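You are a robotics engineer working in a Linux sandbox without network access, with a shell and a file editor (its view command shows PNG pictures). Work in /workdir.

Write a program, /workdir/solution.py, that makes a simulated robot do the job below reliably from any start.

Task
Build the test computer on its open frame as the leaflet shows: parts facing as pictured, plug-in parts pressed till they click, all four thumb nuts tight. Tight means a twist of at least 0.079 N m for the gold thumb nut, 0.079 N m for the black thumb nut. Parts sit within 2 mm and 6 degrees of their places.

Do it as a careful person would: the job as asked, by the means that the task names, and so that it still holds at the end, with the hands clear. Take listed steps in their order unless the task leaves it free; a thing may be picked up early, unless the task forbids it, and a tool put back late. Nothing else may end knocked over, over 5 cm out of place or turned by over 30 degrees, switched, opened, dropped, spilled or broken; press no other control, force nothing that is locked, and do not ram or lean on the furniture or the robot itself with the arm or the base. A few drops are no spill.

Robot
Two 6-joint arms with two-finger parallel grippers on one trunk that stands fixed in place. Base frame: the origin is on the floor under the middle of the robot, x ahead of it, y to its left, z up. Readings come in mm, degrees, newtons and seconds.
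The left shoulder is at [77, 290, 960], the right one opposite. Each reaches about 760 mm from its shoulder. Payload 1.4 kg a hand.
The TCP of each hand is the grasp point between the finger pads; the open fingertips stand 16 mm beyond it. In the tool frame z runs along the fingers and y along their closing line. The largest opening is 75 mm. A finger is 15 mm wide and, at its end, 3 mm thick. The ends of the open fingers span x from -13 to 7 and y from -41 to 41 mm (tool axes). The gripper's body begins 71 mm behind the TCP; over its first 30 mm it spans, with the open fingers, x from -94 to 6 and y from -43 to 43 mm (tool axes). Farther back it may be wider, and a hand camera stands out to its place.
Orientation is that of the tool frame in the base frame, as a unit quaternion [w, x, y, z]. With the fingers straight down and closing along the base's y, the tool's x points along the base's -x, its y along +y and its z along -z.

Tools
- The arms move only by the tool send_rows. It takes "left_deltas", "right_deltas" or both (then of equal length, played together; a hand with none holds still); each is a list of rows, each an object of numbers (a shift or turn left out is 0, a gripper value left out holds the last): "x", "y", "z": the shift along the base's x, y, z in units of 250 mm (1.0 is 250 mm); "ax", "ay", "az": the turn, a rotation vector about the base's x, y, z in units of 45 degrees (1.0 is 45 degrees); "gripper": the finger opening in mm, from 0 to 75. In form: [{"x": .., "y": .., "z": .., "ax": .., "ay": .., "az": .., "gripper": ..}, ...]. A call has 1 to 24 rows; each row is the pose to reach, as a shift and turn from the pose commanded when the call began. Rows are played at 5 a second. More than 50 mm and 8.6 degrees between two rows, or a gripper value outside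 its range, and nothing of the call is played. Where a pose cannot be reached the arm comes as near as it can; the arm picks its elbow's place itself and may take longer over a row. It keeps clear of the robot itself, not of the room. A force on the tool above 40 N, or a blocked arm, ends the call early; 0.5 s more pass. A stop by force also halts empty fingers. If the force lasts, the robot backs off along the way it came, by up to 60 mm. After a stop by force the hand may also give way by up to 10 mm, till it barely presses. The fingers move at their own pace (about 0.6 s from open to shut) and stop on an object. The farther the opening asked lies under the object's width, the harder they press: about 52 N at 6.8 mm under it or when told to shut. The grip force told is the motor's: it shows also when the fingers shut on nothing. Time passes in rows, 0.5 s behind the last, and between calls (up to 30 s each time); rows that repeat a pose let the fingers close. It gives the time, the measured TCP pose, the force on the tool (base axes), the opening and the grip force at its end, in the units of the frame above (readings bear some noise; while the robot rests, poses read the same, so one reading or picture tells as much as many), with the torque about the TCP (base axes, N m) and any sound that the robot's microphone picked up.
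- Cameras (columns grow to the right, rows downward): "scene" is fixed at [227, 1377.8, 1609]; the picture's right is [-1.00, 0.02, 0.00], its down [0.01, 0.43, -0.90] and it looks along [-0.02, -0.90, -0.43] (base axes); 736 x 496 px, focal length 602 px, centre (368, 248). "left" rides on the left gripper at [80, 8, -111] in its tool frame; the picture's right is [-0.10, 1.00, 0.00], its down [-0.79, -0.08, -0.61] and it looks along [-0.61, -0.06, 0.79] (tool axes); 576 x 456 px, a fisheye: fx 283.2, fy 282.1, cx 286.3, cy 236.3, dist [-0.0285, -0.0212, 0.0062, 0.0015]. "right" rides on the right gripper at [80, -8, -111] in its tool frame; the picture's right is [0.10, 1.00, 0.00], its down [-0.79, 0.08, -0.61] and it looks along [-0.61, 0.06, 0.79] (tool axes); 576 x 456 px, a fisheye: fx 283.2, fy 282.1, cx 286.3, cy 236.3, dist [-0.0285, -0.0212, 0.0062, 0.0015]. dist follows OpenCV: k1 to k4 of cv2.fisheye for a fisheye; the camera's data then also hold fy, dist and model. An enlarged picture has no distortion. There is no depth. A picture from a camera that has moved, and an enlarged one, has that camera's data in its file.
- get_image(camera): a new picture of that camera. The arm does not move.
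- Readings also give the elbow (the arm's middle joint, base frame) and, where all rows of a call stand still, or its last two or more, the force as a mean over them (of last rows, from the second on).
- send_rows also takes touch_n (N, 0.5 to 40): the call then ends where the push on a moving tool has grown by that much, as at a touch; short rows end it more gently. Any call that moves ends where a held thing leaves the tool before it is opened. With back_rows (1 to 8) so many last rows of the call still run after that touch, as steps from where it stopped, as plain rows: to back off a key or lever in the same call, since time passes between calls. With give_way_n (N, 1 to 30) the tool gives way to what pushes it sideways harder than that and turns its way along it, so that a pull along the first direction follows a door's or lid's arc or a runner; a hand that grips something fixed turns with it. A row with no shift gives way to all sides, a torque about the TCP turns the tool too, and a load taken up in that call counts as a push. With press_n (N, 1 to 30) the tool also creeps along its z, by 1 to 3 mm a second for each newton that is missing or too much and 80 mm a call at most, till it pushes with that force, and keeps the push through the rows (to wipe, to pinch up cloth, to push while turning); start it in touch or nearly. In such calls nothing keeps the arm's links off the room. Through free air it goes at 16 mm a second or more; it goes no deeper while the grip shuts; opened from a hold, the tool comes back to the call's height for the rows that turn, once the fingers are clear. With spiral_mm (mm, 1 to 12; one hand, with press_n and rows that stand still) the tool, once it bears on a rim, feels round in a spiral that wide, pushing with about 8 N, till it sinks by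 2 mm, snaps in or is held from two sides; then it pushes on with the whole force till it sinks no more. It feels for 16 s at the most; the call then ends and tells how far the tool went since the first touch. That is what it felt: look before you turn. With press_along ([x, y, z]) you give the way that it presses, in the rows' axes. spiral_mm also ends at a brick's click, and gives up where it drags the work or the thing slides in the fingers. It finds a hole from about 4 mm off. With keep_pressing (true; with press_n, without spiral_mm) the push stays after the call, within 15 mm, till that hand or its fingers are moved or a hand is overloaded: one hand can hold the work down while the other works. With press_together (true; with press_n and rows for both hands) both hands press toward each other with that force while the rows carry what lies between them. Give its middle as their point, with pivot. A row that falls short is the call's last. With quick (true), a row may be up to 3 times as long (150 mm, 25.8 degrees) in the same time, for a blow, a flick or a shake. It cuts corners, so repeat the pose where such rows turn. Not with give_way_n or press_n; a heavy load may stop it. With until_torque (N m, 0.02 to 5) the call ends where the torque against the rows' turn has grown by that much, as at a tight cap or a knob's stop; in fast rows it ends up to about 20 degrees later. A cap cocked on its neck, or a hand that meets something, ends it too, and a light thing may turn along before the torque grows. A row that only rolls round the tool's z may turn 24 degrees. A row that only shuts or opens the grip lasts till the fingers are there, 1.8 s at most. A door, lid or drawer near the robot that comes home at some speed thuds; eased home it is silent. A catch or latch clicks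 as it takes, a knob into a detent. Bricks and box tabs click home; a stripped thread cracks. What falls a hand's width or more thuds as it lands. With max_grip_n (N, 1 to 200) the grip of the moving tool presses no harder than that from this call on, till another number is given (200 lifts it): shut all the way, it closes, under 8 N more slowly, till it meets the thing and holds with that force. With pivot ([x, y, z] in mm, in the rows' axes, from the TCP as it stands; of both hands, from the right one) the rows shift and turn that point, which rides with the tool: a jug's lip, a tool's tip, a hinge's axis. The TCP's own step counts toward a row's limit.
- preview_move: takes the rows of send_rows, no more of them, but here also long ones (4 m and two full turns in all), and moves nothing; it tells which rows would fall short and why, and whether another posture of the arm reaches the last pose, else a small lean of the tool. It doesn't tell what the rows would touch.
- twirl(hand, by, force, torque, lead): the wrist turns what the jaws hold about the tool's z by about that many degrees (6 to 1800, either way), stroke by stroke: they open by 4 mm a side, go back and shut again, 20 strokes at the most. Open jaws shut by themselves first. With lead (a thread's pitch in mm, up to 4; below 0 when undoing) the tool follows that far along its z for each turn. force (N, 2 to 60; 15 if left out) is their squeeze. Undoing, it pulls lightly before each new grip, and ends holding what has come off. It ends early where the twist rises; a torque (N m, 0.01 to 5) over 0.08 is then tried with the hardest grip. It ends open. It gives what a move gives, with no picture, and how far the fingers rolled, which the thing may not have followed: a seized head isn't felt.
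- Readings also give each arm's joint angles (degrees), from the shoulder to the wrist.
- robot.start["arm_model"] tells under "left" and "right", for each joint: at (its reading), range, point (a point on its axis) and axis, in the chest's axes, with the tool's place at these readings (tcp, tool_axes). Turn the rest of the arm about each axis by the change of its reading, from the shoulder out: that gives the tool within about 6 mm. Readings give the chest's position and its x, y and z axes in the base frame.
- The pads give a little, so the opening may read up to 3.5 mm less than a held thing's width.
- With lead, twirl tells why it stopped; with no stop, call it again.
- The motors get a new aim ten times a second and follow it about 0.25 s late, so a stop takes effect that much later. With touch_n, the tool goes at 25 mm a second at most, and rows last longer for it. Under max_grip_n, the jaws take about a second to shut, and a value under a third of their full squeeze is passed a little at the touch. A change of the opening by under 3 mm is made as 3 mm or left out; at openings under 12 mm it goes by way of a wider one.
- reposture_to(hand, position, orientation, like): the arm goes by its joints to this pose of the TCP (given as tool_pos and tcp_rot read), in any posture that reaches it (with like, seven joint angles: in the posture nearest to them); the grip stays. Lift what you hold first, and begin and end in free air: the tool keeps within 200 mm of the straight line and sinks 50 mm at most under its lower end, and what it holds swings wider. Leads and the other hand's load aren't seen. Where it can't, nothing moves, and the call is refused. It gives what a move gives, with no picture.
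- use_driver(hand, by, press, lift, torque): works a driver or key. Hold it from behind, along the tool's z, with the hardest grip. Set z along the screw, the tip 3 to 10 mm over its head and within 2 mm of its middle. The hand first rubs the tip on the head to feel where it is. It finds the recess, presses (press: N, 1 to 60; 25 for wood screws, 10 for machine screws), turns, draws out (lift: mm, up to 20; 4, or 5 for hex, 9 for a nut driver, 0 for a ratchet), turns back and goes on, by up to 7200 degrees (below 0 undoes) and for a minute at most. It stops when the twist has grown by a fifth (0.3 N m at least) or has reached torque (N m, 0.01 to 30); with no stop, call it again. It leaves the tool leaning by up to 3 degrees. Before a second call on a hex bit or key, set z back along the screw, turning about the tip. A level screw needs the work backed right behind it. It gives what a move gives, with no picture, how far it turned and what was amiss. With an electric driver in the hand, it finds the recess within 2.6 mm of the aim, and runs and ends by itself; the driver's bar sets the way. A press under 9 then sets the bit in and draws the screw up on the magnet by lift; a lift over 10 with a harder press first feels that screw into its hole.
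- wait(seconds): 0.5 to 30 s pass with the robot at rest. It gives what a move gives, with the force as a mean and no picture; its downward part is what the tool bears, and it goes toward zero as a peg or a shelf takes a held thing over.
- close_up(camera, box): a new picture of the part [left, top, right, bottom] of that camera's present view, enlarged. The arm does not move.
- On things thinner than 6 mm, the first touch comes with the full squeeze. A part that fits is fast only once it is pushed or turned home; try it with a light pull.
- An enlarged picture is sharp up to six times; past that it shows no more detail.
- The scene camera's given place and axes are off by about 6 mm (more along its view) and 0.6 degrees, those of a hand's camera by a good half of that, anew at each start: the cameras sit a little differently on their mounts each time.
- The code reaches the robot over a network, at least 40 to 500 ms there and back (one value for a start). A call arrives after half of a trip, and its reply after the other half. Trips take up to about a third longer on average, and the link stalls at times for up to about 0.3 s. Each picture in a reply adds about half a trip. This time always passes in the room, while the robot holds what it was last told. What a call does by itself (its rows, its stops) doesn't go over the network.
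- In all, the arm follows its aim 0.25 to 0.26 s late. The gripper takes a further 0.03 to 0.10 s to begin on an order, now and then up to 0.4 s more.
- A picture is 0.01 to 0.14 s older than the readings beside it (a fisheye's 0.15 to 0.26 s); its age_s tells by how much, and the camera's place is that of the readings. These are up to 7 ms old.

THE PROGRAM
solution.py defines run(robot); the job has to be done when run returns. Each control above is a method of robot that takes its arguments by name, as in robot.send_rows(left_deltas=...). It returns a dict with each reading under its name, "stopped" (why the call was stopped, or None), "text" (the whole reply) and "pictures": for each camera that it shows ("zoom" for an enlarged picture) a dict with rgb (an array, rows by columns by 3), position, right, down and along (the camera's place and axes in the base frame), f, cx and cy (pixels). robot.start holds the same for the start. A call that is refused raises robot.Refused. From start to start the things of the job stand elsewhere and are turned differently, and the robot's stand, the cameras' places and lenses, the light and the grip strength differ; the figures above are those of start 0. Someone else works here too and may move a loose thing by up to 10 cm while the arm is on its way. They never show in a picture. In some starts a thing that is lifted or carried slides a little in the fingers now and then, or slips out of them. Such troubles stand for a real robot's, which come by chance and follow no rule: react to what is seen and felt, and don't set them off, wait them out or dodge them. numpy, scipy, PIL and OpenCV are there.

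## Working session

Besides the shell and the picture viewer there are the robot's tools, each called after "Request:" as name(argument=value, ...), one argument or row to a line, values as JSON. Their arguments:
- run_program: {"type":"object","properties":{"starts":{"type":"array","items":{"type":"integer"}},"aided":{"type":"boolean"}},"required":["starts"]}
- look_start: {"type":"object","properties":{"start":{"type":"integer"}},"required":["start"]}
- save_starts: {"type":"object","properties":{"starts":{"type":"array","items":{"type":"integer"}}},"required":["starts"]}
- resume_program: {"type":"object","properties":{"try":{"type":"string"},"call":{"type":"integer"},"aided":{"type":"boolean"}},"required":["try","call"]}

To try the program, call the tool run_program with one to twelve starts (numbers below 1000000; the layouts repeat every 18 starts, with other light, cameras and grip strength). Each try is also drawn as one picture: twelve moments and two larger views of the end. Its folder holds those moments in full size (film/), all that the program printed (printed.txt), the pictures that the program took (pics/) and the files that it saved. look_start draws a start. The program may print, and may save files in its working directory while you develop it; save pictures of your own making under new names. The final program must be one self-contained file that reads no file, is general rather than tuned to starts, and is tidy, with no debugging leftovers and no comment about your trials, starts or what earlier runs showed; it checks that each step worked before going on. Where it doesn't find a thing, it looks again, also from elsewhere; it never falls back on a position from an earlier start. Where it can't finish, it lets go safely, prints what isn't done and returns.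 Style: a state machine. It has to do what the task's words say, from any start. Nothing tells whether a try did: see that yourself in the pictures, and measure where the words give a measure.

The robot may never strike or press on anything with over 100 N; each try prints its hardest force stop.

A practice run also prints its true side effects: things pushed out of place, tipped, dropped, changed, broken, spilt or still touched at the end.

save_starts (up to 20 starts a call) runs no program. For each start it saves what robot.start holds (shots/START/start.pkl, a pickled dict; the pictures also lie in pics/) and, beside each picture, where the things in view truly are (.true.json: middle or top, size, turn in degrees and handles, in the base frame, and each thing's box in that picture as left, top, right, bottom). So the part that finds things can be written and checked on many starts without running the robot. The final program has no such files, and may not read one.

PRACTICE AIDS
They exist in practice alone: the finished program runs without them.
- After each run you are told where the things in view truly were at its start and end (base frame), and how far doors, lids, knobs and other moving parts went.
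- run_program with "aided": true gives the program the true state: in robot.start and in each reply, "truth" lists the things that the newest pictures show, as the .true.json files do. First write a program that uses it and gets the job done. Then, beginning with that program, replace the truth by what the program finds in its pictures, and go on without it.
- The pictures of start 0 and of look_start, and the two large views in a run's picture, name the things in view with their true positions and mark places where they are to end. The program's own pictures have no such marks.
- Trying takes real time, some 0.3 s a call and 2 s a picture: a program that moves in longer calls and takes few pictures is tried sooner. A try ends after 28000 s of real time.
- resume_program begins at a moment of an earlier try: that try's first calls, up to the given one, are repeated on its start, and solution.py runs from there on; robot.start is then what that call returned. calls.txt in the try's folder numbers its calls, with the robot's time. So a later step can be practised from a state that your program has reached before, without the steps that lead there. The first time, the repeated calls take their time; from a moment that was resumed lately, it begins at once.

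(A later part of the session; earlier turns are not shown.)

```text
truly, at the end (base frame, mm): open test frame middle [508.0, 145.0, 756.0], turned -88.0 degrees; bare mainboard middle [508.0, 165.0, 777.0], turned -89.0 degrees; contact frame middle [524.0, 153.0, 772.0], turned -88.0 degrees; gold thumb nut middle [432.0, 84.0, 770.0], turned -44.0 degrees; black thumb nut middle [525.0, 111.0, 783.0], turned -68.0 degrees; purple memory module middle [464.0, 163.0, 781.0], turned -89.0 degrees; gold thumb nut middle [428.0, 240.0, 770.0], turned 120.0 degrees; purple memory module middle [445.0, 163.0, 781.0], turned -89.0 degrees; chipset heat sink middle [494.0, 217.0, 774.0], turned 1.0 degrees; start button module middle [449.0, 44.0, 762.0], turned 2.0 degrees; plug-in power module middle [512.0, 67.0, 765.0], turned 91.0 degrees; tower cooler middle [509.0, 152.0, 824.0], turned -88.0 degrees; cooler fan middle [475.0, -318.0, 780.0], turned 64.0 degrees; slim graphics card middle [522.0, 248.0, 804.0], turned -89.0 degrees; test drive middle [546.0, 45.0, 803.0], turned -88.0 degrees; yellow power lead middle [628.0, -420.0, 743.0]
76.3]
hover [3.73 0.86] 13.13 14.1 [ 0.06 -0.06  0.26  0.4  -0.22 -0.21]
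hover [-0.06 -1.95] 10.35 10.66 [-0.2   0.2  -0.71  0.72  0.05 -0.23]
hover [-1.79  0.03] 11.33 11.51 [-0.16  0.22 -0.57  0.19 -0.26 -0.17]
hover [ 0.03 -0.4 ] 11.83 12.14 [-0.06  0.28 -0.51  0.44 -0.03  0.27]
lower [1.06 0.52] [4.22 4.56] [1.3 0.4 0.4] 
lower [1.7  0.71] [1.99 2.49] [1.7 0.  2. ] 
bear 6.0 [1.02 0.28] [1.06 1.48] [ 0.5 -0.5  2.8] 
bear 12.0 [-0.85  1.18] [-0.82 -0.7 ] [-0.9 -0.2  8.1] 
bear 18.0 [-0.43  0.79] [-2.45 -2.3 ] [ 1.5 -1.  15.2] 
bear 23.0 [-0.61 -0.03] [-4.11 -3.6 ] [ 1.7 -0.3 19.5] 
bear 27.0 [-2.38  0.22] [-7.38 -6.21] [ 2.5 -0.1 24.9] 
== checkpoint 1706 check card t=4111 real=5905
488 meas frame         ok  q0.52 s0.55 c0.50 n265 su1.0 tw[ 0.5  0.7  0.1  0.1 -0.1  0. ] @[484.3 157.4 739.6]
489 meas card          ok  q0.47 s0.45 c0.49 n509 su2.0 tw[-1.1  3.8 -0.9 -6.1 -1.8 -0.4] @[497.  252.8 765.7]
490 meas frame         ok  q0.53 s0.55 c0.52 n212 su1.7 tw[ 0.1 -0.6  0.1 -0.   0.  -0. ] @[483.7 156.1 739.6]
491 meas card          ok  q0.43 s0.49 c0.38 n228 su1.1 tw[ 0.2 -0.1 -0.6 -0.1 -0.2  0. ] @[497.3 252.7 765.2]
inspect [ 0.24 -0.47] 1.03 3.9
== checkpoint 1709 press card t=4113 real=5912
492 meas frame         ok  q0.63 s0.63 c0.63 n282 su2.5 tw[-0.7  0.9  1.5  0.  -0.1 -0.1] @[483.2 157.5 741.1]
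493 meas card          ok  q0.49 s0.59 c0.40 n618 su1.3 tw[-0.2  0.1 -0.4 -0.1  0.   0.2] @[496.9 253.  764.9]
press 14.0 1.31 [-2.29  1.25 -1.63] [-0.17  0.97  0.25] [ 0.4  1.5 10.4] 
press 21.0 -0.53 [-2.79 -0.61 -3.85] [-0.63  1.31  0.31] [ 0.8  2.5 18.5] 
press 27.0 -0.77 [-3.92 -0.88 -7.02] [-0.53  1.88  0.29] [ 3.1  3.2 24.7] 
press 31.0 -1.09 [-3.68 -1.19 -9.67] [-0.68  2.22  0.3 ] [ 1.4  4.1 28.3] 
press 31.02 -1.1 [ -4.6   -1.22 -12.64] [-0.59  2.48  0.28] [ 2.2  4.8 28.3] 
   #1724 send_rows ['heard: snap'] stopped in row 3 (left hand): the arm was blocked (hand on something outside); the commanded pose is now the measured one []
== checkpoint 1727 check card t=4156 real=5971
494 meas frame         ok  q0.64 s0.64 c0.64 n264 su2.6 tw[-1.4 -1.4  0.6 -0.2  0.1 -0.3] @[482.  155.2 740.2]
495 meas card          ok  q0.49 s0.56 c0.44 n630 su0.6 tw[ 0.3  0.1  0.3 -0.3  0.3  0.1] @[496.9 253.1 763.2]
inspect [0.07 0.08] -0.01 0.5
== checkpoint 1729 accept card t=4157 real=5973
== checkpoint 1729 finish card t=4157 real=5974
Not done: 1 of the plug-in parts sit in their sockets but were not heard to click home
END calls 1730 t 4162.6 real 5977 cpu 571

start 130: the program ran to its end; ended at 2618 s after 1106 calls; force stops 0; side effects: none; picture: runs/067_start130/film.png
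truly, at the start (base frame, mm): open test frame middle [456.0, 22.0, 756.0], turned -89.0 degrees; bare mainboard middle [515.0, 295.0, 776.0], turned -90.0 degrees; desktop processor middle [365.0, 355.0, 758.0], turned -90.0 degrees; contact frame middle [371.0, 266.0, 759.0], turned -92.0 degrees; gold thumb nut middle [621.0, 83.0, 747.0], turned 76.0 degrees; black thumb nut middle [309.0, 239.0, 747.0], turned 68.0 degrees; purple memory module middle [349.0, -210.0, 760.0], turned -90.0 degrees; gold thumb nut middle [316.0, 162.0, 747.0], turned -166.0 degrees; black thumb nut middle [300.0, -47.0, 747.0], turned -15.0 degrees; purple memory module middle [390.0, -210.0, 760.0], turned -90.0 degrees; chipset heat sink middle [324.0, -89.0, 749.0], turned 57.0 degrees; start button module middle [623.0, 2.0, 748.0], turned 107.0 degrees; plug-in power module middle [370.0, -327.0, 763.0], turned -90.0 degrees; tower cooler middle [547.0, -393.0, 769.0], turned 98.0 degrees; cooler fan middle [335.0, -436.0, 752.0], turned 166.0 degrees; slim graphics card middle [515.0, -330.0, 783.0], turned -90.0 degrees
truly, at the end (base frame, mm): open test frame middle [456.0, 21.0, 756.0], turned -89.0 degrees; bare mainboard middle [456.0, 41.0, 777.0], turned -89.0 degrees; desktop processor middle [472.0, 29.0, 768.0], turned -89.0 degrees; contact frame middle [472.0, 30.0, 772.0], turned -89.0 degrees; gold thumb nut middle [379.0, -38.0, 770.0], turned 109.0 degrees; black thumb nut middle [473.0, -13.0, 783.0], turned -118.0 degrees; purple memory module middle [393.0, 40.0, 781.0], turned -89.0 degrees; gold thumb nut middle [376.0, 118.0, 770.0], turned 164.0 degrees; black thumb nut middle [472.0, 71.0, 783.0], turned 66.0 degrees; purple memory module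 middle [412.0, 40.0, 781.0], turned -89.0 degrees; chipset heat sink middle [442.0, 94.0, 774.0], turned 91.0 degrees; start button module middle [598.0, 95.0, 750.0], turned 132.0 degrees; plug-in power module middle [454.0, -35.0, 784.0], turned -89.0 degrees; tower cooler middle [547.0, -393.0, 769.0], turned 98.0 degrees; cooler fan middle [335.0, -436.0, 752.0], turned 166.0 degrees; slim graphics card middle [471.0, 125.0, 804.0], turned -89.0 degrees
 -0.1 -0.1  0.  -0.   0. ] @[444.2  20.5 740.2]
285 meas card          ok  q0.57 s0.69 c0.46 n428 su1.1 tw[-0.3  0.   0.   0.  -0.3  0. ] @[458.2 117.9 775.8]
286 meas frame         ok  q0.58 s0.56 c0.60 n117 su1.9 tw[ 0.   0.4  0.4 -0.2  0.  -0. ] @[444.   20.7 740.6]
287 meas card          ok  q0.56 s0.53 c0.60 n709 su0.6 tw[ 0.2 -0.3 -0.3  0.   0.3  0. ] @[458.4 117.7 775.4]
hover [-0.07  1.2 ] 11.87 11.94 [ 0.04  0.03 -0.04  0.17  0.24 -0.08]
hover [0.22 0.6 ] 13.64 13.94 [-0.04  0.29 -0.26  0.21 -0.08 -0.07]
lower [0.58 0.21] [7.47 7.73] [-0.2 -0.8 -1.8] 
bear 4.0 [-2.03  0.27] [0.79 1.66] [ 0.8  0.1 -1. ] 
lower [ 0.29 -0.43] [1.66 1.7 ] [ 0.   0.  -0.5] 
bear 6.0 [-2.17  1.17] [-0.22  0.41] [0.2 1.  3.3] 
bear 12.0 [-4.96  0.33] [-4.01 -2.46] [ 0.4  0.  10.9] 
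bear 14.26 [-6.7   0.92] [-6.1  -4.02] [ 0.2  0.8 12. ] 
== checkpoint 1084 check card t=2572 real=3857
288 meas frame         ok  q0.56 s0.57 c0.54 n295 su0.7 tw[-0.1  0.5  0.1  0.1 -0.   0.1] @[443.8  21.2 740.4]
289 meas card          ok  q0.50 s0.57 c0.44 n598 su2.6 tw[-1.5  3.7 -1.7 -6.2 -2.8 -0.3] @[458.8 116.4 765.7]
290 meas frame         ok  q0.54 s0.55 c0.54 n135 su2.0 tw[ 0.4  0.6  0.  -0.1 -0.   0.1] @[444.4  21.1 740.3]
291 meas card          ok  q0.54 s0.57 c0.51 n629 su1.5 tw[ 0.4 -0.4 -0.3 -0.   0.4 -0. ] @[458.6 116.1 765.6]
inspect [ 0.09 -0.55] 0.46 4.06
== checkpoint 1087 press card t=2574 real=3862
292 meas frame         ok  q0.66 s0.69 c0.62 n253 su2.1 tw[ 0.3  1.3  1.   0.1 -0.1  0.1] @[444.4  22.1 741.3]
293 meas card          ok  q0.52 s0.53 c0.50 n576 su2.4 tw[ 0.2 -0.4 -0.6 -0.1  0.1  0.3] @[458.9 116.1 765.1]
press 14.0 -1.72 [-2.81 -1.77 -0.16] [-0.47  1.28  0.32] [ 0.3  2.3 12.1] 
press 21.0 -2.45 [-3.51 -2.52 -1.53] [-0.62  1.61  0.33] [-1.2  2.7 20. ] 
press 27.0 -2.73 [-3.7  -2.79 -2.92] [-0.7   1.69  0.33] [-1.   3.7 25.1] 
press 31.0 -2.17 [-6.12 -2.27 -7.71] [-0.3   2.57  0.28] [-0.5  3.6 27.7] 
   #1101 send_rows ['heard: snap'] None []
press 32.12 -2.26 [ -5.22  -2.34 -10.03] [-0.47  2.41  0.27] [ 0.4  3.7 29.7] heard: snap
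== checkpoint 1103 check card t=2611 real=3918
294 meas frame         ok  q0.62 s0.69 c0.56 n246 su1.9 tw[-1.1 -1.3  0.3 -0.2  0.1 -0.2] @[442.9  19.3 740.6]
295 meas card          ok  q0.56 s0.62 c0.52 n580 su1.4 tw[ 0.  -1.  -0.   0.9 -0.3  0.2] @[458.7 116.5 763.3]
inspect [ 0.22 -0.41] -0.26 0.23
== checkpoint 1105 accept card t=2612 real=3920
== checkpoint 1105 finish card t=2612 real=3920
END calls 1106 t 2617.9 real 3924 cpu 549

start 131: the program ran to its end; ended at 2329 s after 981 calls; force stops 0; side effects: none; picture: runs/067_start131/film.png
truly, at the start (base frame, mm): open test frame middle [621.0, 75.0, 756.0], turned -96.0 degrees; bare mainboard middle [615.0, 345.0, 776.0], turned -90.0 degrees; desktop processor middle [465.0, 405.0, 758.0], turned -90.0 degrees; contact frame middle [465.0, 310.0, 759.0], turned -90.0 degrees; gold thumb nut middle [390.0, -74.0, 747.0], turned -19.0 degrees; black thumb nut middle [449.0, 171.0, 747.0], turned -129.0 degrees; purple memory module middle [449.0, -160.0, 760.0], turned -90.0 degrees; gold thumb nut middle [527.0, 230.0, 747.0], turned 111.0 degrees; black thumb nut middle [429.0, 69.0, 747.0], turned 93.0 degrees; purple memory module middle [490.0, -160.0, 760.0], turned -90.0 degrees; chipset heat sink middle [432.0, 13.0, 749.0], turned 159.0 degrees; start button module middle [522.0, -359.0, 748.0], turned -139.0 degrees; plug-in power module middle [470.0, -277.0, 763.0], turned -90.0 degrees; tower cooler middle [728.0, -193.0, 770.0], turned 167.0 degrees; cooler fan middle [552.0, -130.0, 784.0], turned -90.0 degrees; slim graphics card middle [615.0, -280.0, 783.0], turned -90.0 degrees
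truly, at the end (base frame, mm): open test frame middle [477.0, 112.0, 756.0], turned -89.0 degrees; bare mainboard middle [477.0, 132.0, 777.0], turned -89.0 degrees; contact frame middle [492.0, 120.0, 772.0], turned -89.0 degrees; gold thumb nut middle [400.0, 52.0, 770.0], turned 72.0 degrees; black thumb nut middle [492.0, 162.0, 783.0], turned -46.0 degrees; purple memory module middle [433.0, 131.0, 781.0], turned -89.0 degrees; gold thumb nut middle [397.0, 208.0, 770.0], turned 20.0 degrees; purple memory module middle [414.0, 131.0, 781.0], turned -89.0 degrees; chipset heat sink middle [463.0, 184.0, 774.0], turned -179.0 degrees; start button module middle [417.0, 11.0, 762.0], turned 0.0 degrees; plug-in power module middle [473.0, 56.0, 785.0], turned -89.0 degrees; tower cooler middle [477.0, 120.0, 824.0], turned -89.0 degrees; cooler fan middle [459.0, 119.0, 840.0], turned -89.0 degrees; slim graphics card middle [492.0, 215.0, 804.0], turned -89.0 degrees; test drive middle [514.0, 11.0, 803.0], turned -89.0 degrees; yellow power lead middle [628.0, -470.0, 743.0]
9 su1.2 tw[ 0.  -0.4  0.2  0.   0.  -0.1] @[467.3 109.9 740.6]
277 meas card          ok  q0.50 s0.68 c0.36 n175 su1.0 tw[-0.1 -0.  -0.1  0.1 -0.2  0.1] @[481.6 208.  773.3]
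278 meas frame         ok  q0.58 s0.60 c0.56 n109 su0.7 tw[-0.  -0.  -0.1 -0.   0.  -0. ] @[467.2 110.2 740.2]
279 meas card          ok  q0.51 s0.45 c0.57 n668 su0.7 tw[ 0.5 -0.4 -0.4 -0.1  0.2 -0. ] @[482.  207.5 773. ]
hover [-0.09  1.61] 9.66 9.87 [ 0.01 -0.34  0.4  -0.03  0.26  0.1 ]
hover [-0.03  0.43] 9.89 9.99 [ 0.02 -0.13 -0.19  0.39  0.13  0.14]
lower [0.35 0.55] [7.74 8.02] [-0.2  1.  -1.4] 
bear 4.0 [-2.08  1.08] [0.36 1.85] [-0.3 -1.3  0.1] 
stir [-1.88  1.04] [-0.02  1.47] [ 1.  -1.2  0.5] 
lower [ 0.82 -0.68] [1.62 1.9 ] [-0.2  0.3 -0.3] 
bear 6.0 [-0.52  0.35] [-0.62 -0.33] [-0.5  0.5  4.2] 
bear 11.37 [-2.97  1.42] [-5.58 -4.27] [0.4 1.2 9.1] 
== checkpoint 958 check card t=2280 real=3698
280 meas frame         ok  q0.48 s0.42 c0.56 n212 su1.7 tw[-0.  -1.1  0.  -0.1 -0.2 -0.2] @[467.4 109.  740.4]
281 meas card          ok  q0.54 s0.70 c0.41 n254 su2.6 tw[-1.3  3.5 -1.2 -5.8 -2.9 -0.4] @[482.6 206.  766. ]
282 meas frame         ok  q0.56 s0.54 c0.58 n109 su1.9 tw[ 0.   0.2  0.6 -0.1 -0.   0. ] @[467.4 110.3 741. ]
283 meas card*         ok  q0.54 s0.54 c0.54 n634 su0.5 tw[ 1.2 -0.  -0.1 -0.7  1.5 -1.3] @[482.2 205.7 766.1]
inspect [ 0.03 -1.97] 1.74 3.8
== checkpoint 961 press card t=2282 real=3706
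284 meas frame         ok  q0.57 s0.58 c0.57 n137 su1.4 tw[ 0.6  1.1  0.1  0.2 -0.1  0.1] @[468.  111.6 740.4]
285 meas card          ok  q0.51 s0.51 c0.51 n603 su2.3 tw[ 0.1 -0.6 -0.6 -0.6 -0.2  1. ] @[482.7 204.7 765.7]
press 14.0 -2.01 [-0.97 -2.03 -0.4 ] [-0.3   0.8   0.17] [ 0.5  1.  13.1] 
press 21.0 -2.37 [-1.66 -2.4  -1.79] [-0.54  1.03  0.01] [-0.5  1.6 20.2] 
press 27.0 -2.49 [-3.37 -2.54 -4.03] [-0.55  1.52  0.01] [ 0.   2.4 24.3] 
press 31.0 -2.29 [-5.19 -2.37 -8.45] [-0.49  2.26  0.1 ] [-0.4  3.5 27.3] 
   #976 send_rows ['heard: snap'] None []
press 31.06 -2.4 [ -4.21  -2.47 -10.28] [-0.64  2.11  0.01] [-0.1  2.7 29.2] heard: snap
== checkpoint 978 check card t=2322 real=3766
286 meas frame         ok  q0.60 s0.62 c0.57 n145 su0.7 tw[-0.  -0.4  0.3 -0.  -0.  -0.1] @[467.5 110.  740.6]
287 meas card          ok  q0.51 s0.52 c0.50 n634 su1.3 tw[ 0.3 -0.8 -0.5  0.4 -0.1 -0.1] @[482.5 206.  762.9]
inspect [ 0.29 -0.36] -0.37 -0.19
== checkpoint 980 accept card t=2323 real=3768
== checkpoint 980 finish card t=2323 real=3769
END calls 981 t 2328.8 real 3772 cpu 299

start 134: the program ran to its end; ended at 2401 s after 972 calls; force stops 2, the hardest at 42 N; side effects: none; picture: runs/067_start134/film.png
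truly, at the start (base frame, mm): open test frame middle [586.0, -5.0, 756.0], turned -90.0 degrees; bare mainboard middle [615.0, 245.0, 776.0], turned -90.0 degrees; desktop processor middle [465.0, 305.0, 758.0], turned -90.0 degrees; contact frame middle [465.0, 210.0, 759.0], turned -90.0 degrees; gold thumb nut middle [420.0, 29.0, 747.0], turned -152.0 degrees; black thumb nut middle [435.0, -71.0, 747.0], turned 46.0 degrees; purple memory module middle [449.0, -260.0, 760.0], turned -90.0 degrees; purple memory module middle [490.0, -260.0, 760.0], turned -90.0 degrees; chipset heat sink middle [396.0, -382.0, 749.0], turned 22.0 degrees; start button module middle [425.0, -13.0, 748.0], turned -114.0 degrees; plug-in power module middle [470.0, -377.0, 763.0], turned -90.0 degrees; tower cooler middle [451.0, -472.0, 767.0], turned -77.0 degrees; cooler fan middle [552.0, -230.0, 784.0], turned -90.0 degrees; slim graphics card middle [615.0, -380.0, 783.0], turned -90.0 degrees; test drive middle [595.0, -323.0, 794.0], turned -90.0 degrees
truly, at the end (base frame, mm): open test frame middle [483.0, 5.0, 756.0], turned -88.0 degrees; bare mainboard middle [483.0, 25.0, 777.0], turned -88.0 degrees; desktop processor middle [499.0, 13.0, 768.0], turned -88.0 degrees; contact frame middle [499.0, 13.0, 772.0], turned 92.0 degrees; gold thumb nut middle [402.0, 101.0, 770.0], turned -177.0 degrees; black thumb nut middle [498.0, 55.0, 783.0], turned 179.0 degrees; purple memory module middle [439.0, 24.0, 781.0], turned -88.0 degrees; gold thumb nut middle [407.0, -55.0, 770.0], turned -147.0 degrees; black thumb nut middle [501.0, -29.0, 783.0], turned -69.0 degrees; purple memory module middle [420.0, 23.0, 781.0], turned -88.0 degrees; chipset heat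 sink middle [469.0, 78.0, 774.0], turned 2.0 degrees; start button module middle [424.0, -95.0, 762.0], turned -178.0 degrees; plug-in power module middle [481.0, -51.0, 784.0], turned -88.0 degrees; tower cooler middle [484.0, 13.0, 824.0], turned -88.0 degrees; cooler fan middle [465.0, 12.0, 840.0], turned -88.0 degrees; slim graphics card middle [497.0, 109.0, 804.0], turned -88.0 degrees
0.60 n240 su0.9 tw[-0.1  0.2 -0.3  0.   0.   0.1] @[477.9   6.4 740.1]
255 meas card          ok  q0.58 s0.63 c0.53 n359 su1.2 tw[-0.2 -0.  -0.1 -0.  -0.3 -0. ] @[490.8 102.8 773.2]
256 meas frame         ok  q0.57 s0.56 c0.59 n99 su1.5 tw[ 0.2  0.5  0.2 -0.1 -0.   0. ] @[478.2   6.6 740.6]
257 meas card          ok  q0.54 s0.52 c0.55 n713 su0.5 tw[ 0.4 -0.1  0.4 -0.1  0.3  0. ] @[491.  102.8 773.5]
hover [-0.74  0.45] 9.51 10.14 [ 0.03 -0.32  0.17 -0.05  0.41  0.01]
lower [-0.01 -0.34] [3.52 3.57] [ 0.7  0.5 -1.9] 
lower [ 0.86 -0.07] [2.4 2.6] [-0.4  0.1  0.2] 
bear 6.0 [-1.24  0.88] [0.95 1.31] [0.9 1.7 3.5] 
bear 12.0 [-3.56 -2.21] [-2.74 -1.11] [0.1 0.7 8.3] 
bear 14.11 [-4.27 -2.38] [-4.17 -2.18] [ 0.6  0.5 11.3] 
== checkpoint 947 check card t=2347 real=3679
258 meas frame         ok  q0.51 s0.49 c0.52 n241 su1.2 tw[-0.6 -0.1  0.5 -0.1  0.1  0.1] @[477.3   6.  740.9]
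259 meas card          ok  q0.47 s0.52 c0.43 n611 su2.4 tw[-1.3  3.7 -2.  -6.1 -2.5 -0.3] @[492.  102.1 765.6]
260 meas frame         ok  q0.57 s0.58 c0.56 n109 su1.3 tw[ 0.2  0.2 -0.  -0.  -0.   0.1] @[478.3   6.4 740.4]
261 meas card          ok  q0.53 s0.55 c0.52 n634 su1.7 tw[ 0.3 -0.1  0.2 -0.   0.2  0. ] @[491.8 102.2 765.9]
inspect [ 0.24 -0.56] 0.54 3.84
== checkpoint 950 press card t=2349 real=3686
262 meas frame         ok  q0.61 s0.61 c0.60 n145 su1.6 tw[ 0.1  1.4  0.2  0.2 -0.  -0. ] @[478.1   7.8 740.5]
263 meas card          ok  q0.53 s0.55 c0.52 n578 su2.0 tw[ 0.1 -0.3 -0.6 -0.1  0.   0.2] @[492.  101.9 765.4]
press 14.0 -1.98 [-1.82 -2.03  0.13] [-0.13  0.82  0.27] [ 0.9  1.3 12.3] 
press 21.0 -2.39 [-2.83 -2.47 -1.46] [-0.21  1.07  0.27] [-0.1  2.2 18.5] 
press 27.0 -2.53 [-3.9  -2.63 -3.54] [-0.13  1.47  0.27] [ 0.5  3.4 25.9] 
press 29.86 -2.59 [-4.58 -2.71 -5.03] [-0.06  1.71  0.27] [-0.6  3.8 27.7] 
   #965 send_rows ['heard: snap'] stopped in row 3 (left hand): the force on the tool passed its limit at 42 N (the readings are from after the stop); the commanded pose is now the measured one []
== checkpoint 968 check card t=2392 real=3751
swinging [-0.01 -0.33  0.57 -0.29  0.04 -0.09]
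264 meas frame         ok  q0.60 s0.60 c0.60 n143 su2.4 tw[-1.3 -1.   0.6 -0.1  0.1 -0.3] @[476.6   5.3 741. ]
265 meas card          ok  q0.54 s0.57 c0.51 n593 su1.8 tw[ 0.2 -0.9 -0.4  0.2 -0.3  0.2] @[491.9 101.9 763.3]
inspect [ 0.34 -0.69] -0.3 0.16
== checkpoint 971 accept card t=2394 real=3756
== checkpoint 971 finish card t=2394 real=3756
END calls 972 t 2400.5 real 3760 cpu 263

start 135: the program ran to its end; ended at 2689 s after 1188 calls; force stops 0; side effects: none; picture: runs/067_start135/film.png
truly, at the start (base frame, mm): open test frame middle [605.0, 68.0, 756.0], turned -170.0 degrees; bare mainboard middle [613.0, 293.0, 776.0], turned -90.0 degrees; desktop processor middle [465.0, 355.0, 758.0], turned -90.0 degrees; contact frame middle [477.0, 257.0, 759.0], turned -90.0 degrees; gold thumb nut middle [412.0, 437.0, 747.0], turned -103.0 degrees; black thumb nut middle [565.0, 429.0, 747.0], turned 11.0 degrees; purple memory module middle [449.0, -210.0, 760.0], turned -90.0 degrees; gold thumb nut middle [408.0, -77.0, 747.0], turned -28.0 degrees; black thumb nut middle [402.0, -146.0, 747.0], turned 163.0 degrees; purple memory module middle [490.0, -210.0, 760.0], turned -90.0 degrees; chipset heat sink middle [431.0, -5.0, 749.0], turned -138.0 degrees; start button module middle [423.0, 52.0, 748.0], turned 74.0 degrees; plug-in power module middle [470.0, -327.0, 763.0], turned -90.0 degrees; tower cooler middle [705.0, -130.0, 770.0], turned 50.0 degrees; cooler fan middle [712.0, -278.0, 756.0], turned -9.0 degrees; slim graphics card middle [615.0, -330.0, 783.0], turned -90.0 degrees
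truly, at the end (base frame, mm): open test frame middle [497.0, 75.0, 756.0], turned 176.0 degrees; bare mainboard middle [517.0, 73.0, 777.0], turned 175.0 degrees; desktop processor middle [504.0, 58.0, 768.0], turned 176.0 degrees; contact frame middle [504.0, 58.0, 772.0], turned 176.0 degrees; gold thumb nut middle [600.0, 145.0, 772.0], turned 164.0 degrees; black thumb nut middle [546.0, 55.0, 783.0], turned -21.0 degrees; purple memory module middle [522.0, 136.0, 781.0], turned 175.0 degrees; gold thumb nut middle [445.0, 157.0, 770.0], turned -37.0 degrees; black thumb nut middle [462.0, 61.0, 783.0], turned -154.0 degrees; purple memory module middle [520.0, 117.0, 781.0], turned 175.0 degrees; chipset heat sink middle [571.0, 82.0, 774.0], turned -5.0 degrees; start button module middle [403.0, 144.0, 762.0], turned 85.0 degrees; plug-in power module middle [442.0, 83.0, 784.0], turned 176.0 degrees; tower cooler middle [505.0, 74.0, 824.0], turned 176.0 degrees; cooler fan middle [506.0, 92.0, 840.0], turned 176.0 degrees; slim graphics card middle [599.0, 51.0, 804.0], turned 175.0 degrees
04 -0.69 -0.37 -0.12 -0.12]
hover [0.59 0.68] 9.91 10.31 [-0.02 -0.15  0.05 -0.   -0.31  0.17]
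lower [-0.19  2.52] [10.02 10.06] [ 0.5 -0.2  0.3] 
bear 4.0 [2.04 0.99] [0.52 2.07] [-0.1  0.   0.4] 
stir [2.25 1.25] [0.27 1.79] [1.3 1.1 2.1] 
witness None
swinging [ 0.02 -0.31  0.65 -0.42  0.08  0.08]
325 meas frame         ok  q0.50 s0.47 c0.53 n137 su1.7 tw[ 0.6 -0.8 -0.9 -0.   0.  -0.1] @[485.1  77.  739.4]
326 meas card          ok  q0.60 s0.57 c0.63 n164 su0.7 tw[-0.  -0.3 -0.2  0.1 -0.  -0.1] @[579.1  52.5 765. ]
327 meas frame         ok  q0.55 s0.49 c0.61 n191 su0.7 tw[-0.   0.   0.1  0.  -0.  -0. ] @[484.6  77.8 740.5]
328 meas card          ok  q0.58 s0.64 c0.54 n432 su0.6 tw[-0.1  0.7  0.   0.   0.1  0. ] @[578.9  53.3 765. ]
in touch [1.73 0.47] [0.97 2.39]
lower [-0.44  0.55] [2.03 2.3 ] [-0.5  0.  -0.9] 
bear 6.0 [ 0.89 -0.35] [0.15 0.63] [-0.7  0.5  3.4] 
bear 12.0 [ 2.89 -0.75] [-3.5  -1.96] [1.  1.6 9.7] 
bear 12.21 [ 3.36 -1.13] [-4.11 -2.35] [0.3 0.5 9.3] 
== checkpoint 1166 check card t=2643 real=4419
swinging [ 0.   -0.3   0.56 -0.3   0.09 -0.03]
329 meas frame         ok  q0.52 s0.52 c0.53 n132 su1.7 tw[ 0.  -0.7  1.   0.1 -0.   0.1] @[484.6  77.2 741.3]
330 meas card          ok  q0.69 s0.71 c0.67 n117 su1.9 tw[ 3.8 -0.8  0.9  0.2  5.8 -0.5] @[579.1  53.8 767.8]
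331 meas frame         ok  q0.57 s0.56 c0.59 n209 su1.2 tw[ 0.2  0.1 -0.1  0.  -0.1 -0.1] @[484.9  77.7 740.3]
332 meas card          ok  q0.61 s0.68 c0.54 n575 su2.4 tw[ 0.1  1.2 -2.6 -2.   0.4  0.3] @[579.   54.  765.3]
inspect [ 0.29 -0.43] 0.34 3.8
== checkpoint 1170 press card t=2644 real=4425
333 meas frame         ok  q0.56 s0.54 c0.58 n187 su1.4 tw[ 0.5  0.2 -0.  -0.   0.   0.3] @[485.   77.8 740.3]
334 meas card          ok  q0.46 s0.50 c0.42 n568 su1.1 tw[ 0.1 -0.4  0.1  0.   0.1 -0.1] @[579.   53.7 765.3]
press 13.39 2.54 [ 2.54  0.15 -3.35] [-0.2  -0.64  0.33] [ 3.2 -0.7 13.2] 
   #1181 send_rows ['heard: snap'] stopped in row 4 (left hand): the arm was blocked (hand on something outside); the commanded pose is now the measured one []
== checkpoint 1184 check card t=2679 real=4473
335 meas frame         ok  q0.52 s0.53 c0.52 n176 su3.2 tw[-1.5 -1.9 -0.1 -0.3  0.2 -0.1] @[482.9  75.4 740.2]
336 meas card          ok  q0.49 s0.51 c0.47 n524 su0.9 tw[ 0.2 -0.5  0.3  0.5 -0.  -0.2] @[579.4  54.1 763.4]
inspect [0.06 0.41] -0.19 0.56
== checkpoint 1186 accept card t=2680 real=4478
== checkpoint 1186 finish card t=2680 real=4478
END calls 1188 t 2688.7 real 4488 cpu 355

start 136: the program ran to its end; ended at 2380 s after 975 calls; force stops 1, the hardest at 43 N; side effects: none; picture: runs/067_start136/film.png
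truly, at the start (base frame, mm): open test frame middle [507.0, 146.0, 756.0], turned -88.0 degrees; bare mainboard middle [515.0, 395.0, 776.0], turned -90.0 degrees; desktop processor middle [365.0, 455.0, 758.0], turned -90.0 degrees; contact frame middle [365.0, 360.0, 759.0], turned -90.0 degrees; gold thumb nut middle [434.0, 0.0, 747.0], turned -12.0 degrees; black thumb nut middle [321.0, 263.0, 747.0], turned -99.0 degrees; purple memory module middle [349.0, -110.0, 760.0], turned -90.0 degrees; gold thumb nut middle [364.0, 230.0, 747.0], turned -158.0 degrees; black thumb nut middle [362.0, 23.0, 747.0], turned 85.0 degrees; purple memory module middle [390.0, -110.0, 760.0], turned -90.0 degrees; chipset heat sink middle [312.0, 23.0, 749.0], turned -159.0 degrees; start button module middle [341.0, 128.0, 748.0], turned -52.0 degrees; plug-in power module middle [370.0, -227.0, 763.0], turned -90.0 degrees; tower cooler middle [577.0, -315.0, 767.0], turned 15.0 degrees; cooler fan middle [507.0, -39.0, 784.0], turned -54.0 degrees; slim graphics card middle [515.0, -230.0, 783.0], turned -90.0 degrees
truly, at the end (base frame, mm): open test frame middle [445.0, 144.0, 756.0], turned -93.0 degrees; bare mainboard middle [447.0, 164.0, 777.0], turned -94.0 degrees; contact frame middle [462.0, 151.0, 772.0], turned -93.0 degrees; gold thumb nut middle [364.0, 91.0, 770.0], turned -133.0 degrees; black thumb nut middle [465.0, 193.0, 783.0], turned 164.0 degrees; purple memory module middle [403.0, 167.0, 781.0], turned -93.0 degrees; gold thumb nut middle [373.0, 247.0, 770.0], turned 64.0 degrees; purple memory module middle [384.0, 168.0, 781.0], turned -94.0 degrees; chipset heat sink middle [437.0, 218.0, 774.0], turned -94.0 degrees; start button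 module middle [377.0, 49.0, 762.0], turned 177.0 degrees; plug-in power module middle [438.0, 89.0, 784.0], turned -93.0 degrees; tower cooler middle [446.0, 152.0, 824.0], turned -93.0 degrees; cooler fan middle [428.0, 153.0, 840.0], turned -93.0 degrees; slim graphics card middle [468.0, 247.0, 804.0], turned -94.0 degrees; test drive middle [474.0, 41.0, 803.0], turned -94.0 degrees; yellow power lead middle [528.0, -420.0, 743.0]
     ok  q0.58 s0.73 c0.46 n283 su1.1 tw[ 0.2  0.4 -0.4  0.5 -0.1  0. ] @[460.  239.4 774.5]
hover [ 0.7  -0.78] 11.03 11.34 [-0.11  0.   -0.19  0.33 -0.05 -0.09]
hover [-1.17 -0.23] 12.47 12.49 [-0.11  0.28 -0.4   0.11 -0.15 -0.06]
lower [-0.88  0.11] [7.81 7.83] [ 1.1  0.1 -0.4] 
bear 4.0 [-0.4  -0.51] [7.07 7.42] [-0.5  0.6  0.6] 
stir [-0.11  0.64] [2.15 2.18] [ 0.2  0.2 -1. ] 
lower [0.31 0.34] [1.83 1.84] [ 0.1 -0.5  2.5] 
bear 6.0 [0.34 0.78] [1.34 1.38] [ 0.5 -1.3  4.4] 
bear 12.0 [0.43 0.72] [0.86 0.91] [ 0.4  0.7 10. ] 
bear 18.0 [-0.16  0.25] [-0.06 -0.02] [-0.4  0.6 15.6] 
bear 23.0 [-0.19 -0.11] [-0.55 -0.51] [-0.6 -0.3 21.4] 
bear 27.0 [-0.28  0.11] [-1.04 -1.01] [-0.6  0.7 23.3] 
== checkpoint 951 check card t=2328 real=3826
273 meas frame         ok  q0.55 s0.55 c0.54 n253 su0.6 tw[ 0.2 -0.2  0.3 -0.  -0.1 -0. ] @[437.8 144.8 740.8]
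274 meas card          ok  q0.57 s0.65 c0.50 n343 su2.0 tw[-0.5  4.2 -0.9 -6.6 -1.  -0.3] @[459.5 239.8 766.4]
275 meas frame         ok  q0.67 s0.64 c0.70 n187 su1.2 tw[ 0.1 -0.   0.3  0.   0.   0. ] @[437.7 145.  740.8]
276 meas card          ok  q0.62 s0.68 c0.56 n292 su1.6 tw[ 0.5  0.3 -0.9  0.2  0.1 -0. ] @[459.8 240.2 765.6]
inspect [ 0.41 -0.26] 1.32 3.33
== checkpoint 954 press card t=2330 real=3833
277 meas frame         ok  q0.64 s0.62 c0.67 n213 su1.0 tw[ 0.4  0.6  0.1  0.  -0.   0. ] @[438.  145.7 740.5]
278 meas card          ok  q0.48 s0.58 c0.41 n591 su0.8 tw[ 0.1  0.  -0.1 -0.2  0.   0.1] @[459.8 239.9 765.8]
press 14.0 0.23 [-0.82  0.28  1.21] [-0.11  1.07  0.09] [ 0.6  1.9 12. ] 
press 21.0 -0.08 [-1.09 -0.02  0.39] [-0.02  1.31  0.1 ] [-0.1  3.8 18.2] 
press 27.0 -0.6 [-3.15 -0.42 -1.6 ] [-0.16  1.62 -0.06] [ 0.7  3.9 25.2] 
press 31.0 -0.68 [-4.69 -0.41 -6.06] [-0.13  2.42 -0.04] [-1.1  3.7 26.7] 
press 34.63 -0.75 [-4.53 -0.49 -6.64] [-0.21  2.35 -0.05] [-1.   4.9 32.1] 
   #969 send_rows ['heard: snap'] stopped in row 3 (left hand): the force on the tool passed its limit at 43 N (the readings are from after the stop); the commanded pose is now the measured one []
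== checkpoint 972 check card t=2373 real=3901
279 meas frame         ok  q0.63 s0.63 c0.63 n188 su2.5 tw[-0.4 -1.7  0.7 -0.2 -0.  -0.2] @[437.1 143.1 741.1]
280 meas card          ok  q0.46 s0.53 c0.40 n630 su1.1 tw[ 0.5 -0.   0.7 -0.1  0.3 -0.3] @[459.6 239.8 764.1]
inspect [ 0.28 -0.21] 0.34 0.77
== checkpoint 974 accept card t=2375 real=3904
== checkpoint 974 finish card t=2375 real=3904
END calls 975 t 2380.1 real 3907 cpu 292

start 137: the program ran to its end; ended at 871 s after 445 calls; force stops 0; side effects: none; picture: runs/067_start137/film.png
truly, at the start (base frame, mm): open test frame middle [505.0, -27.0, 756.0], turned -89.0 degrees; bare mainboard middle [515.0, 245.0, 776.0], turned -90.0 degrees; desktop processor middle [365.0, 305.0, 758.0], turned -90.0 degrees; contact frame middle [365.0, 210.0, 759.0], turned -90.0 degrees; gold thumb nut middle [314.0, -58.0, 747.0], turned 26.0 degrees; black thumb nut middle [341.0, 386.0, 747.0], turned 62.0 degrees; purple memory module middle [349.0, -260.0, 760.0], turned -90.0 degrees; gold thumb nut middle [357.0, -50.0, 747.0], turned 14.0 degrees; black thumb nut middle [311.0, -330.0, 747.0], turned -87.0 degrees; purple memory module middle [390.0, -260.0, 760.0], turned -90.0 degrees; chipset heat sink middle [648.0, -133.0, 749.0], turned 26.0 degrees; start button module middle [308.0, -140.0, 748.0], turned 5.0 degrees; plug-in power module middle [370.0, -377.0, 763.0], turned -90.0 degrees; tower cooler middle [616.0, -308.0, 768.0], turned -111.0 degrees; cooler fan middle [452.0, -230.0, 784.0], turned -90.0 degrees; slim graphics card middle [515.0, -380.0, 783.0], turned -90.0 degrees
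truly, at the end (base frame, mm): open test frame middle [421.0, -8.0, 756.0], turned -92.0 degrees; bare mainboard middle [515.0, 245.0, 776.0], turned -90.0 degrees; desktop processor middle [365.0, 305.0, 758.0], turned -90.0 degrees; contact frame middle [365.0, 210.0, 759.0], turned -90.0 degrees; gold thumb nut middle [410.0, -456.0, 747.0], turned -60.0 degrees; black thumb nut middle [341.0, 386.0, 747.0], turned 62.0 degrees; purple memory module middle [349.0, -260.0, 760.0], turned -90.0 degrees; gold thumb nut middle [370.0, -485.0, 747.0], turned 151.0 degrees; black thumb nut middle [311.0, -330.0, 747.0], turned -87.0 degrees; purple memory module middle [390.0, -260.0, 760.0], turned -90.0 degrees; chipset heat sink middle [648.0, -133.0, 749.0], turned 26.0 degrees; start button module middle [499.0, -206.0, 752.0], turned 0.0 degrees; plug-in power module middle [370.0, -377.0, 763.0], turned -90.0 degrees; tower cooler middle [616.0, -308.0, 768.0], turned -111.0 degrees; cooler fan middle [452.0, -230.0, 784.0], turned -90.0 degrees; slim graphics card middle [515.0, -380.0, 783.0], turned -90.0 degrees
.88 781.42]
   cand [(0.72, 0), (0.56, 179), (0.46, 171), (0.5, 171), (0.49, 171), (0.67, 1), (0.59, 1)] 0.96 1.23 0.49
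139 iden mainboard     ok  q0.72 s0.70 c0.74 n576 su1.3 tw[ 1.9 10.  -4.4 -4.7 -4.   0. ] @[528.3 232.9 763.8]
guess black nut 0.37 [533.11  71.55 747.44]
guess black nut 0.39 [535.14  74.28 747.44]
140 iden black nut     BAD q0.24 s0.11 c0.53 n189 su2.6 tw[-3.3 -0.1 -1.2  0.  -0.  -2.5] @[531.9  74.1 738.8]
guess black nut 0.35 [531.81  38.46 747.44]
guess black nut 0.38 [533.82  35.03 747.44]
141 iden black nut     BAD q0.23 s0.10 c0.51 n173 su2.8 tw[-3.5  0.  -1.  -0.  -0.  -2. ] @[530.3  35.1 739. ]
guess black nut 0.36 [530.72   4.99 747.44]
guess black nut 0.41 [532.5    4.14 747.44]
142 iden black nut     BAD q0.32 s0.24 c0.42 n130 su2.8 tw[-1.8  1.4 -0.8 -0.1 -0.  22.2] @[531.6  11.8 745.8]
guess black nut 0.36 [531.24  19.85 747.44]
guess black nut 0.39 [533.08  19.06 747.43]
143 iden black nut     BAD q0.24 s0.11 c0.53 n174 su2.7 tw[-3.5  0.1 -1.   0.  -0.1 -0.9] @[529.6  19.1 739. ]
choose mainboard pick left 5.85 40.7 [ 0.  0. -1.] [528.89 233.54 764.83]
== checkpoint 417 pick mainboard t=820 real=1248
144 meas mainboard     BAD q0.22 s0.56 c0.08 n531 su2.3 tw[-16.2  -4.2   5.1  -1.6   0.3  -0.4] @[512.6 229.  770. ]
== checkpoint 421 search mainboard t=840 real=1257
Trouble in 'search': no mainboard is to be seen
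== checkpoint 421 recover mainboard t=840 real=1257
== checkpoint 425 search mainboard t=848 real=1263
Trouble in 'search': no mainboard is to be seen
== checkpoint 425 recover mainboard t=848 real=1263
== checkpoint 429 search mainboard t=854 real=1267
Trouble in 'search': no mainboard is to be seen
== checkpoint 429 recover mainboard t=854 real=1267
== checkpoint 432 search mainboard t=858 real=1269
Trouble in 'search': no mainboard is to be seen
== checkpoint 432 recover mainboard t=858 real=1269
== checkpoint 435 search mainboard t=861 real=1271
Trouble in 'search': no mainboard is to be seen
== checkpoint 435 recover mainboard t=861 real=1271
== checkpoint 438 search mainboard t=864 real=1274
Trouble in 'search': no mainboard is to be seen
== checkpoint 438 recover mainboard t=864 real=1274
== checkpoint 441 search mainboard t=867 real=1276
Trouble in 'search': no mainboard is to be seen
== checkpoint 441 recover mainboard t=867 real=1276
== checkpoint 443 search mainboard t=869 real=1277
Trouble in 'search': no mainboard is to be seen
== checkpoint 443 recover mainboard t=869 real=1277
!!!! GIVING UP mainboard

start 140: the program ran to its end; ended at 2607 s after 1047 calls; force stops 1, the hardest at 45 N; side effects: none; picture: runs/067_start140/film.png
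truly, at the start (base frame, mm): open test frame middle [569.0, 193.0, 756.0], turned -82.0 degrees; bare mainboard middle [565.0, 445.0, 776.0], turned -90.0 degrees; desktop processor middle [415.0, 505.0, 758.0], turned -90.0 degrees; contact frame middle [434.0, 413.0, 758.0], turned -90.0 degrees; gold thumb nut middle [429.0, 165.0, 747.0], turned 103.0 degrees; black thumb nut middle [356.0, 302.0, 747.0], turned -62.0 degrees; purple memory module middle [399.0, -60.0, 760.0], turned -90.0 degrees; gold thumb nut middle [429.0, 293.0, 747.0], turned -28.0 degrees; black thumb nut middle [368.0, 234.0, 747.0], turned 177.0 degrees; purple memory module middle [440.0, -60.0, 760.0], turned -90.0 degrees; chipset heat sink middle [420.0, 208.0, 749.0], turned -167.0 degrees; start button module middle [358.0, 185.0, 748.0], turned 137.0 degrees; plug-in power module middle [420.0, -177.0, 763.0], turned -90.0 degrees; tower cooler middle [659.0, -8.0, 771.0], turned -82.0 degrees; cooler fan middle [572.0, -60.0, 784.0], turned -102.0 degrees; slim graphics card middle [565.0, -180.0, 783.0], turned -90.0 degrees
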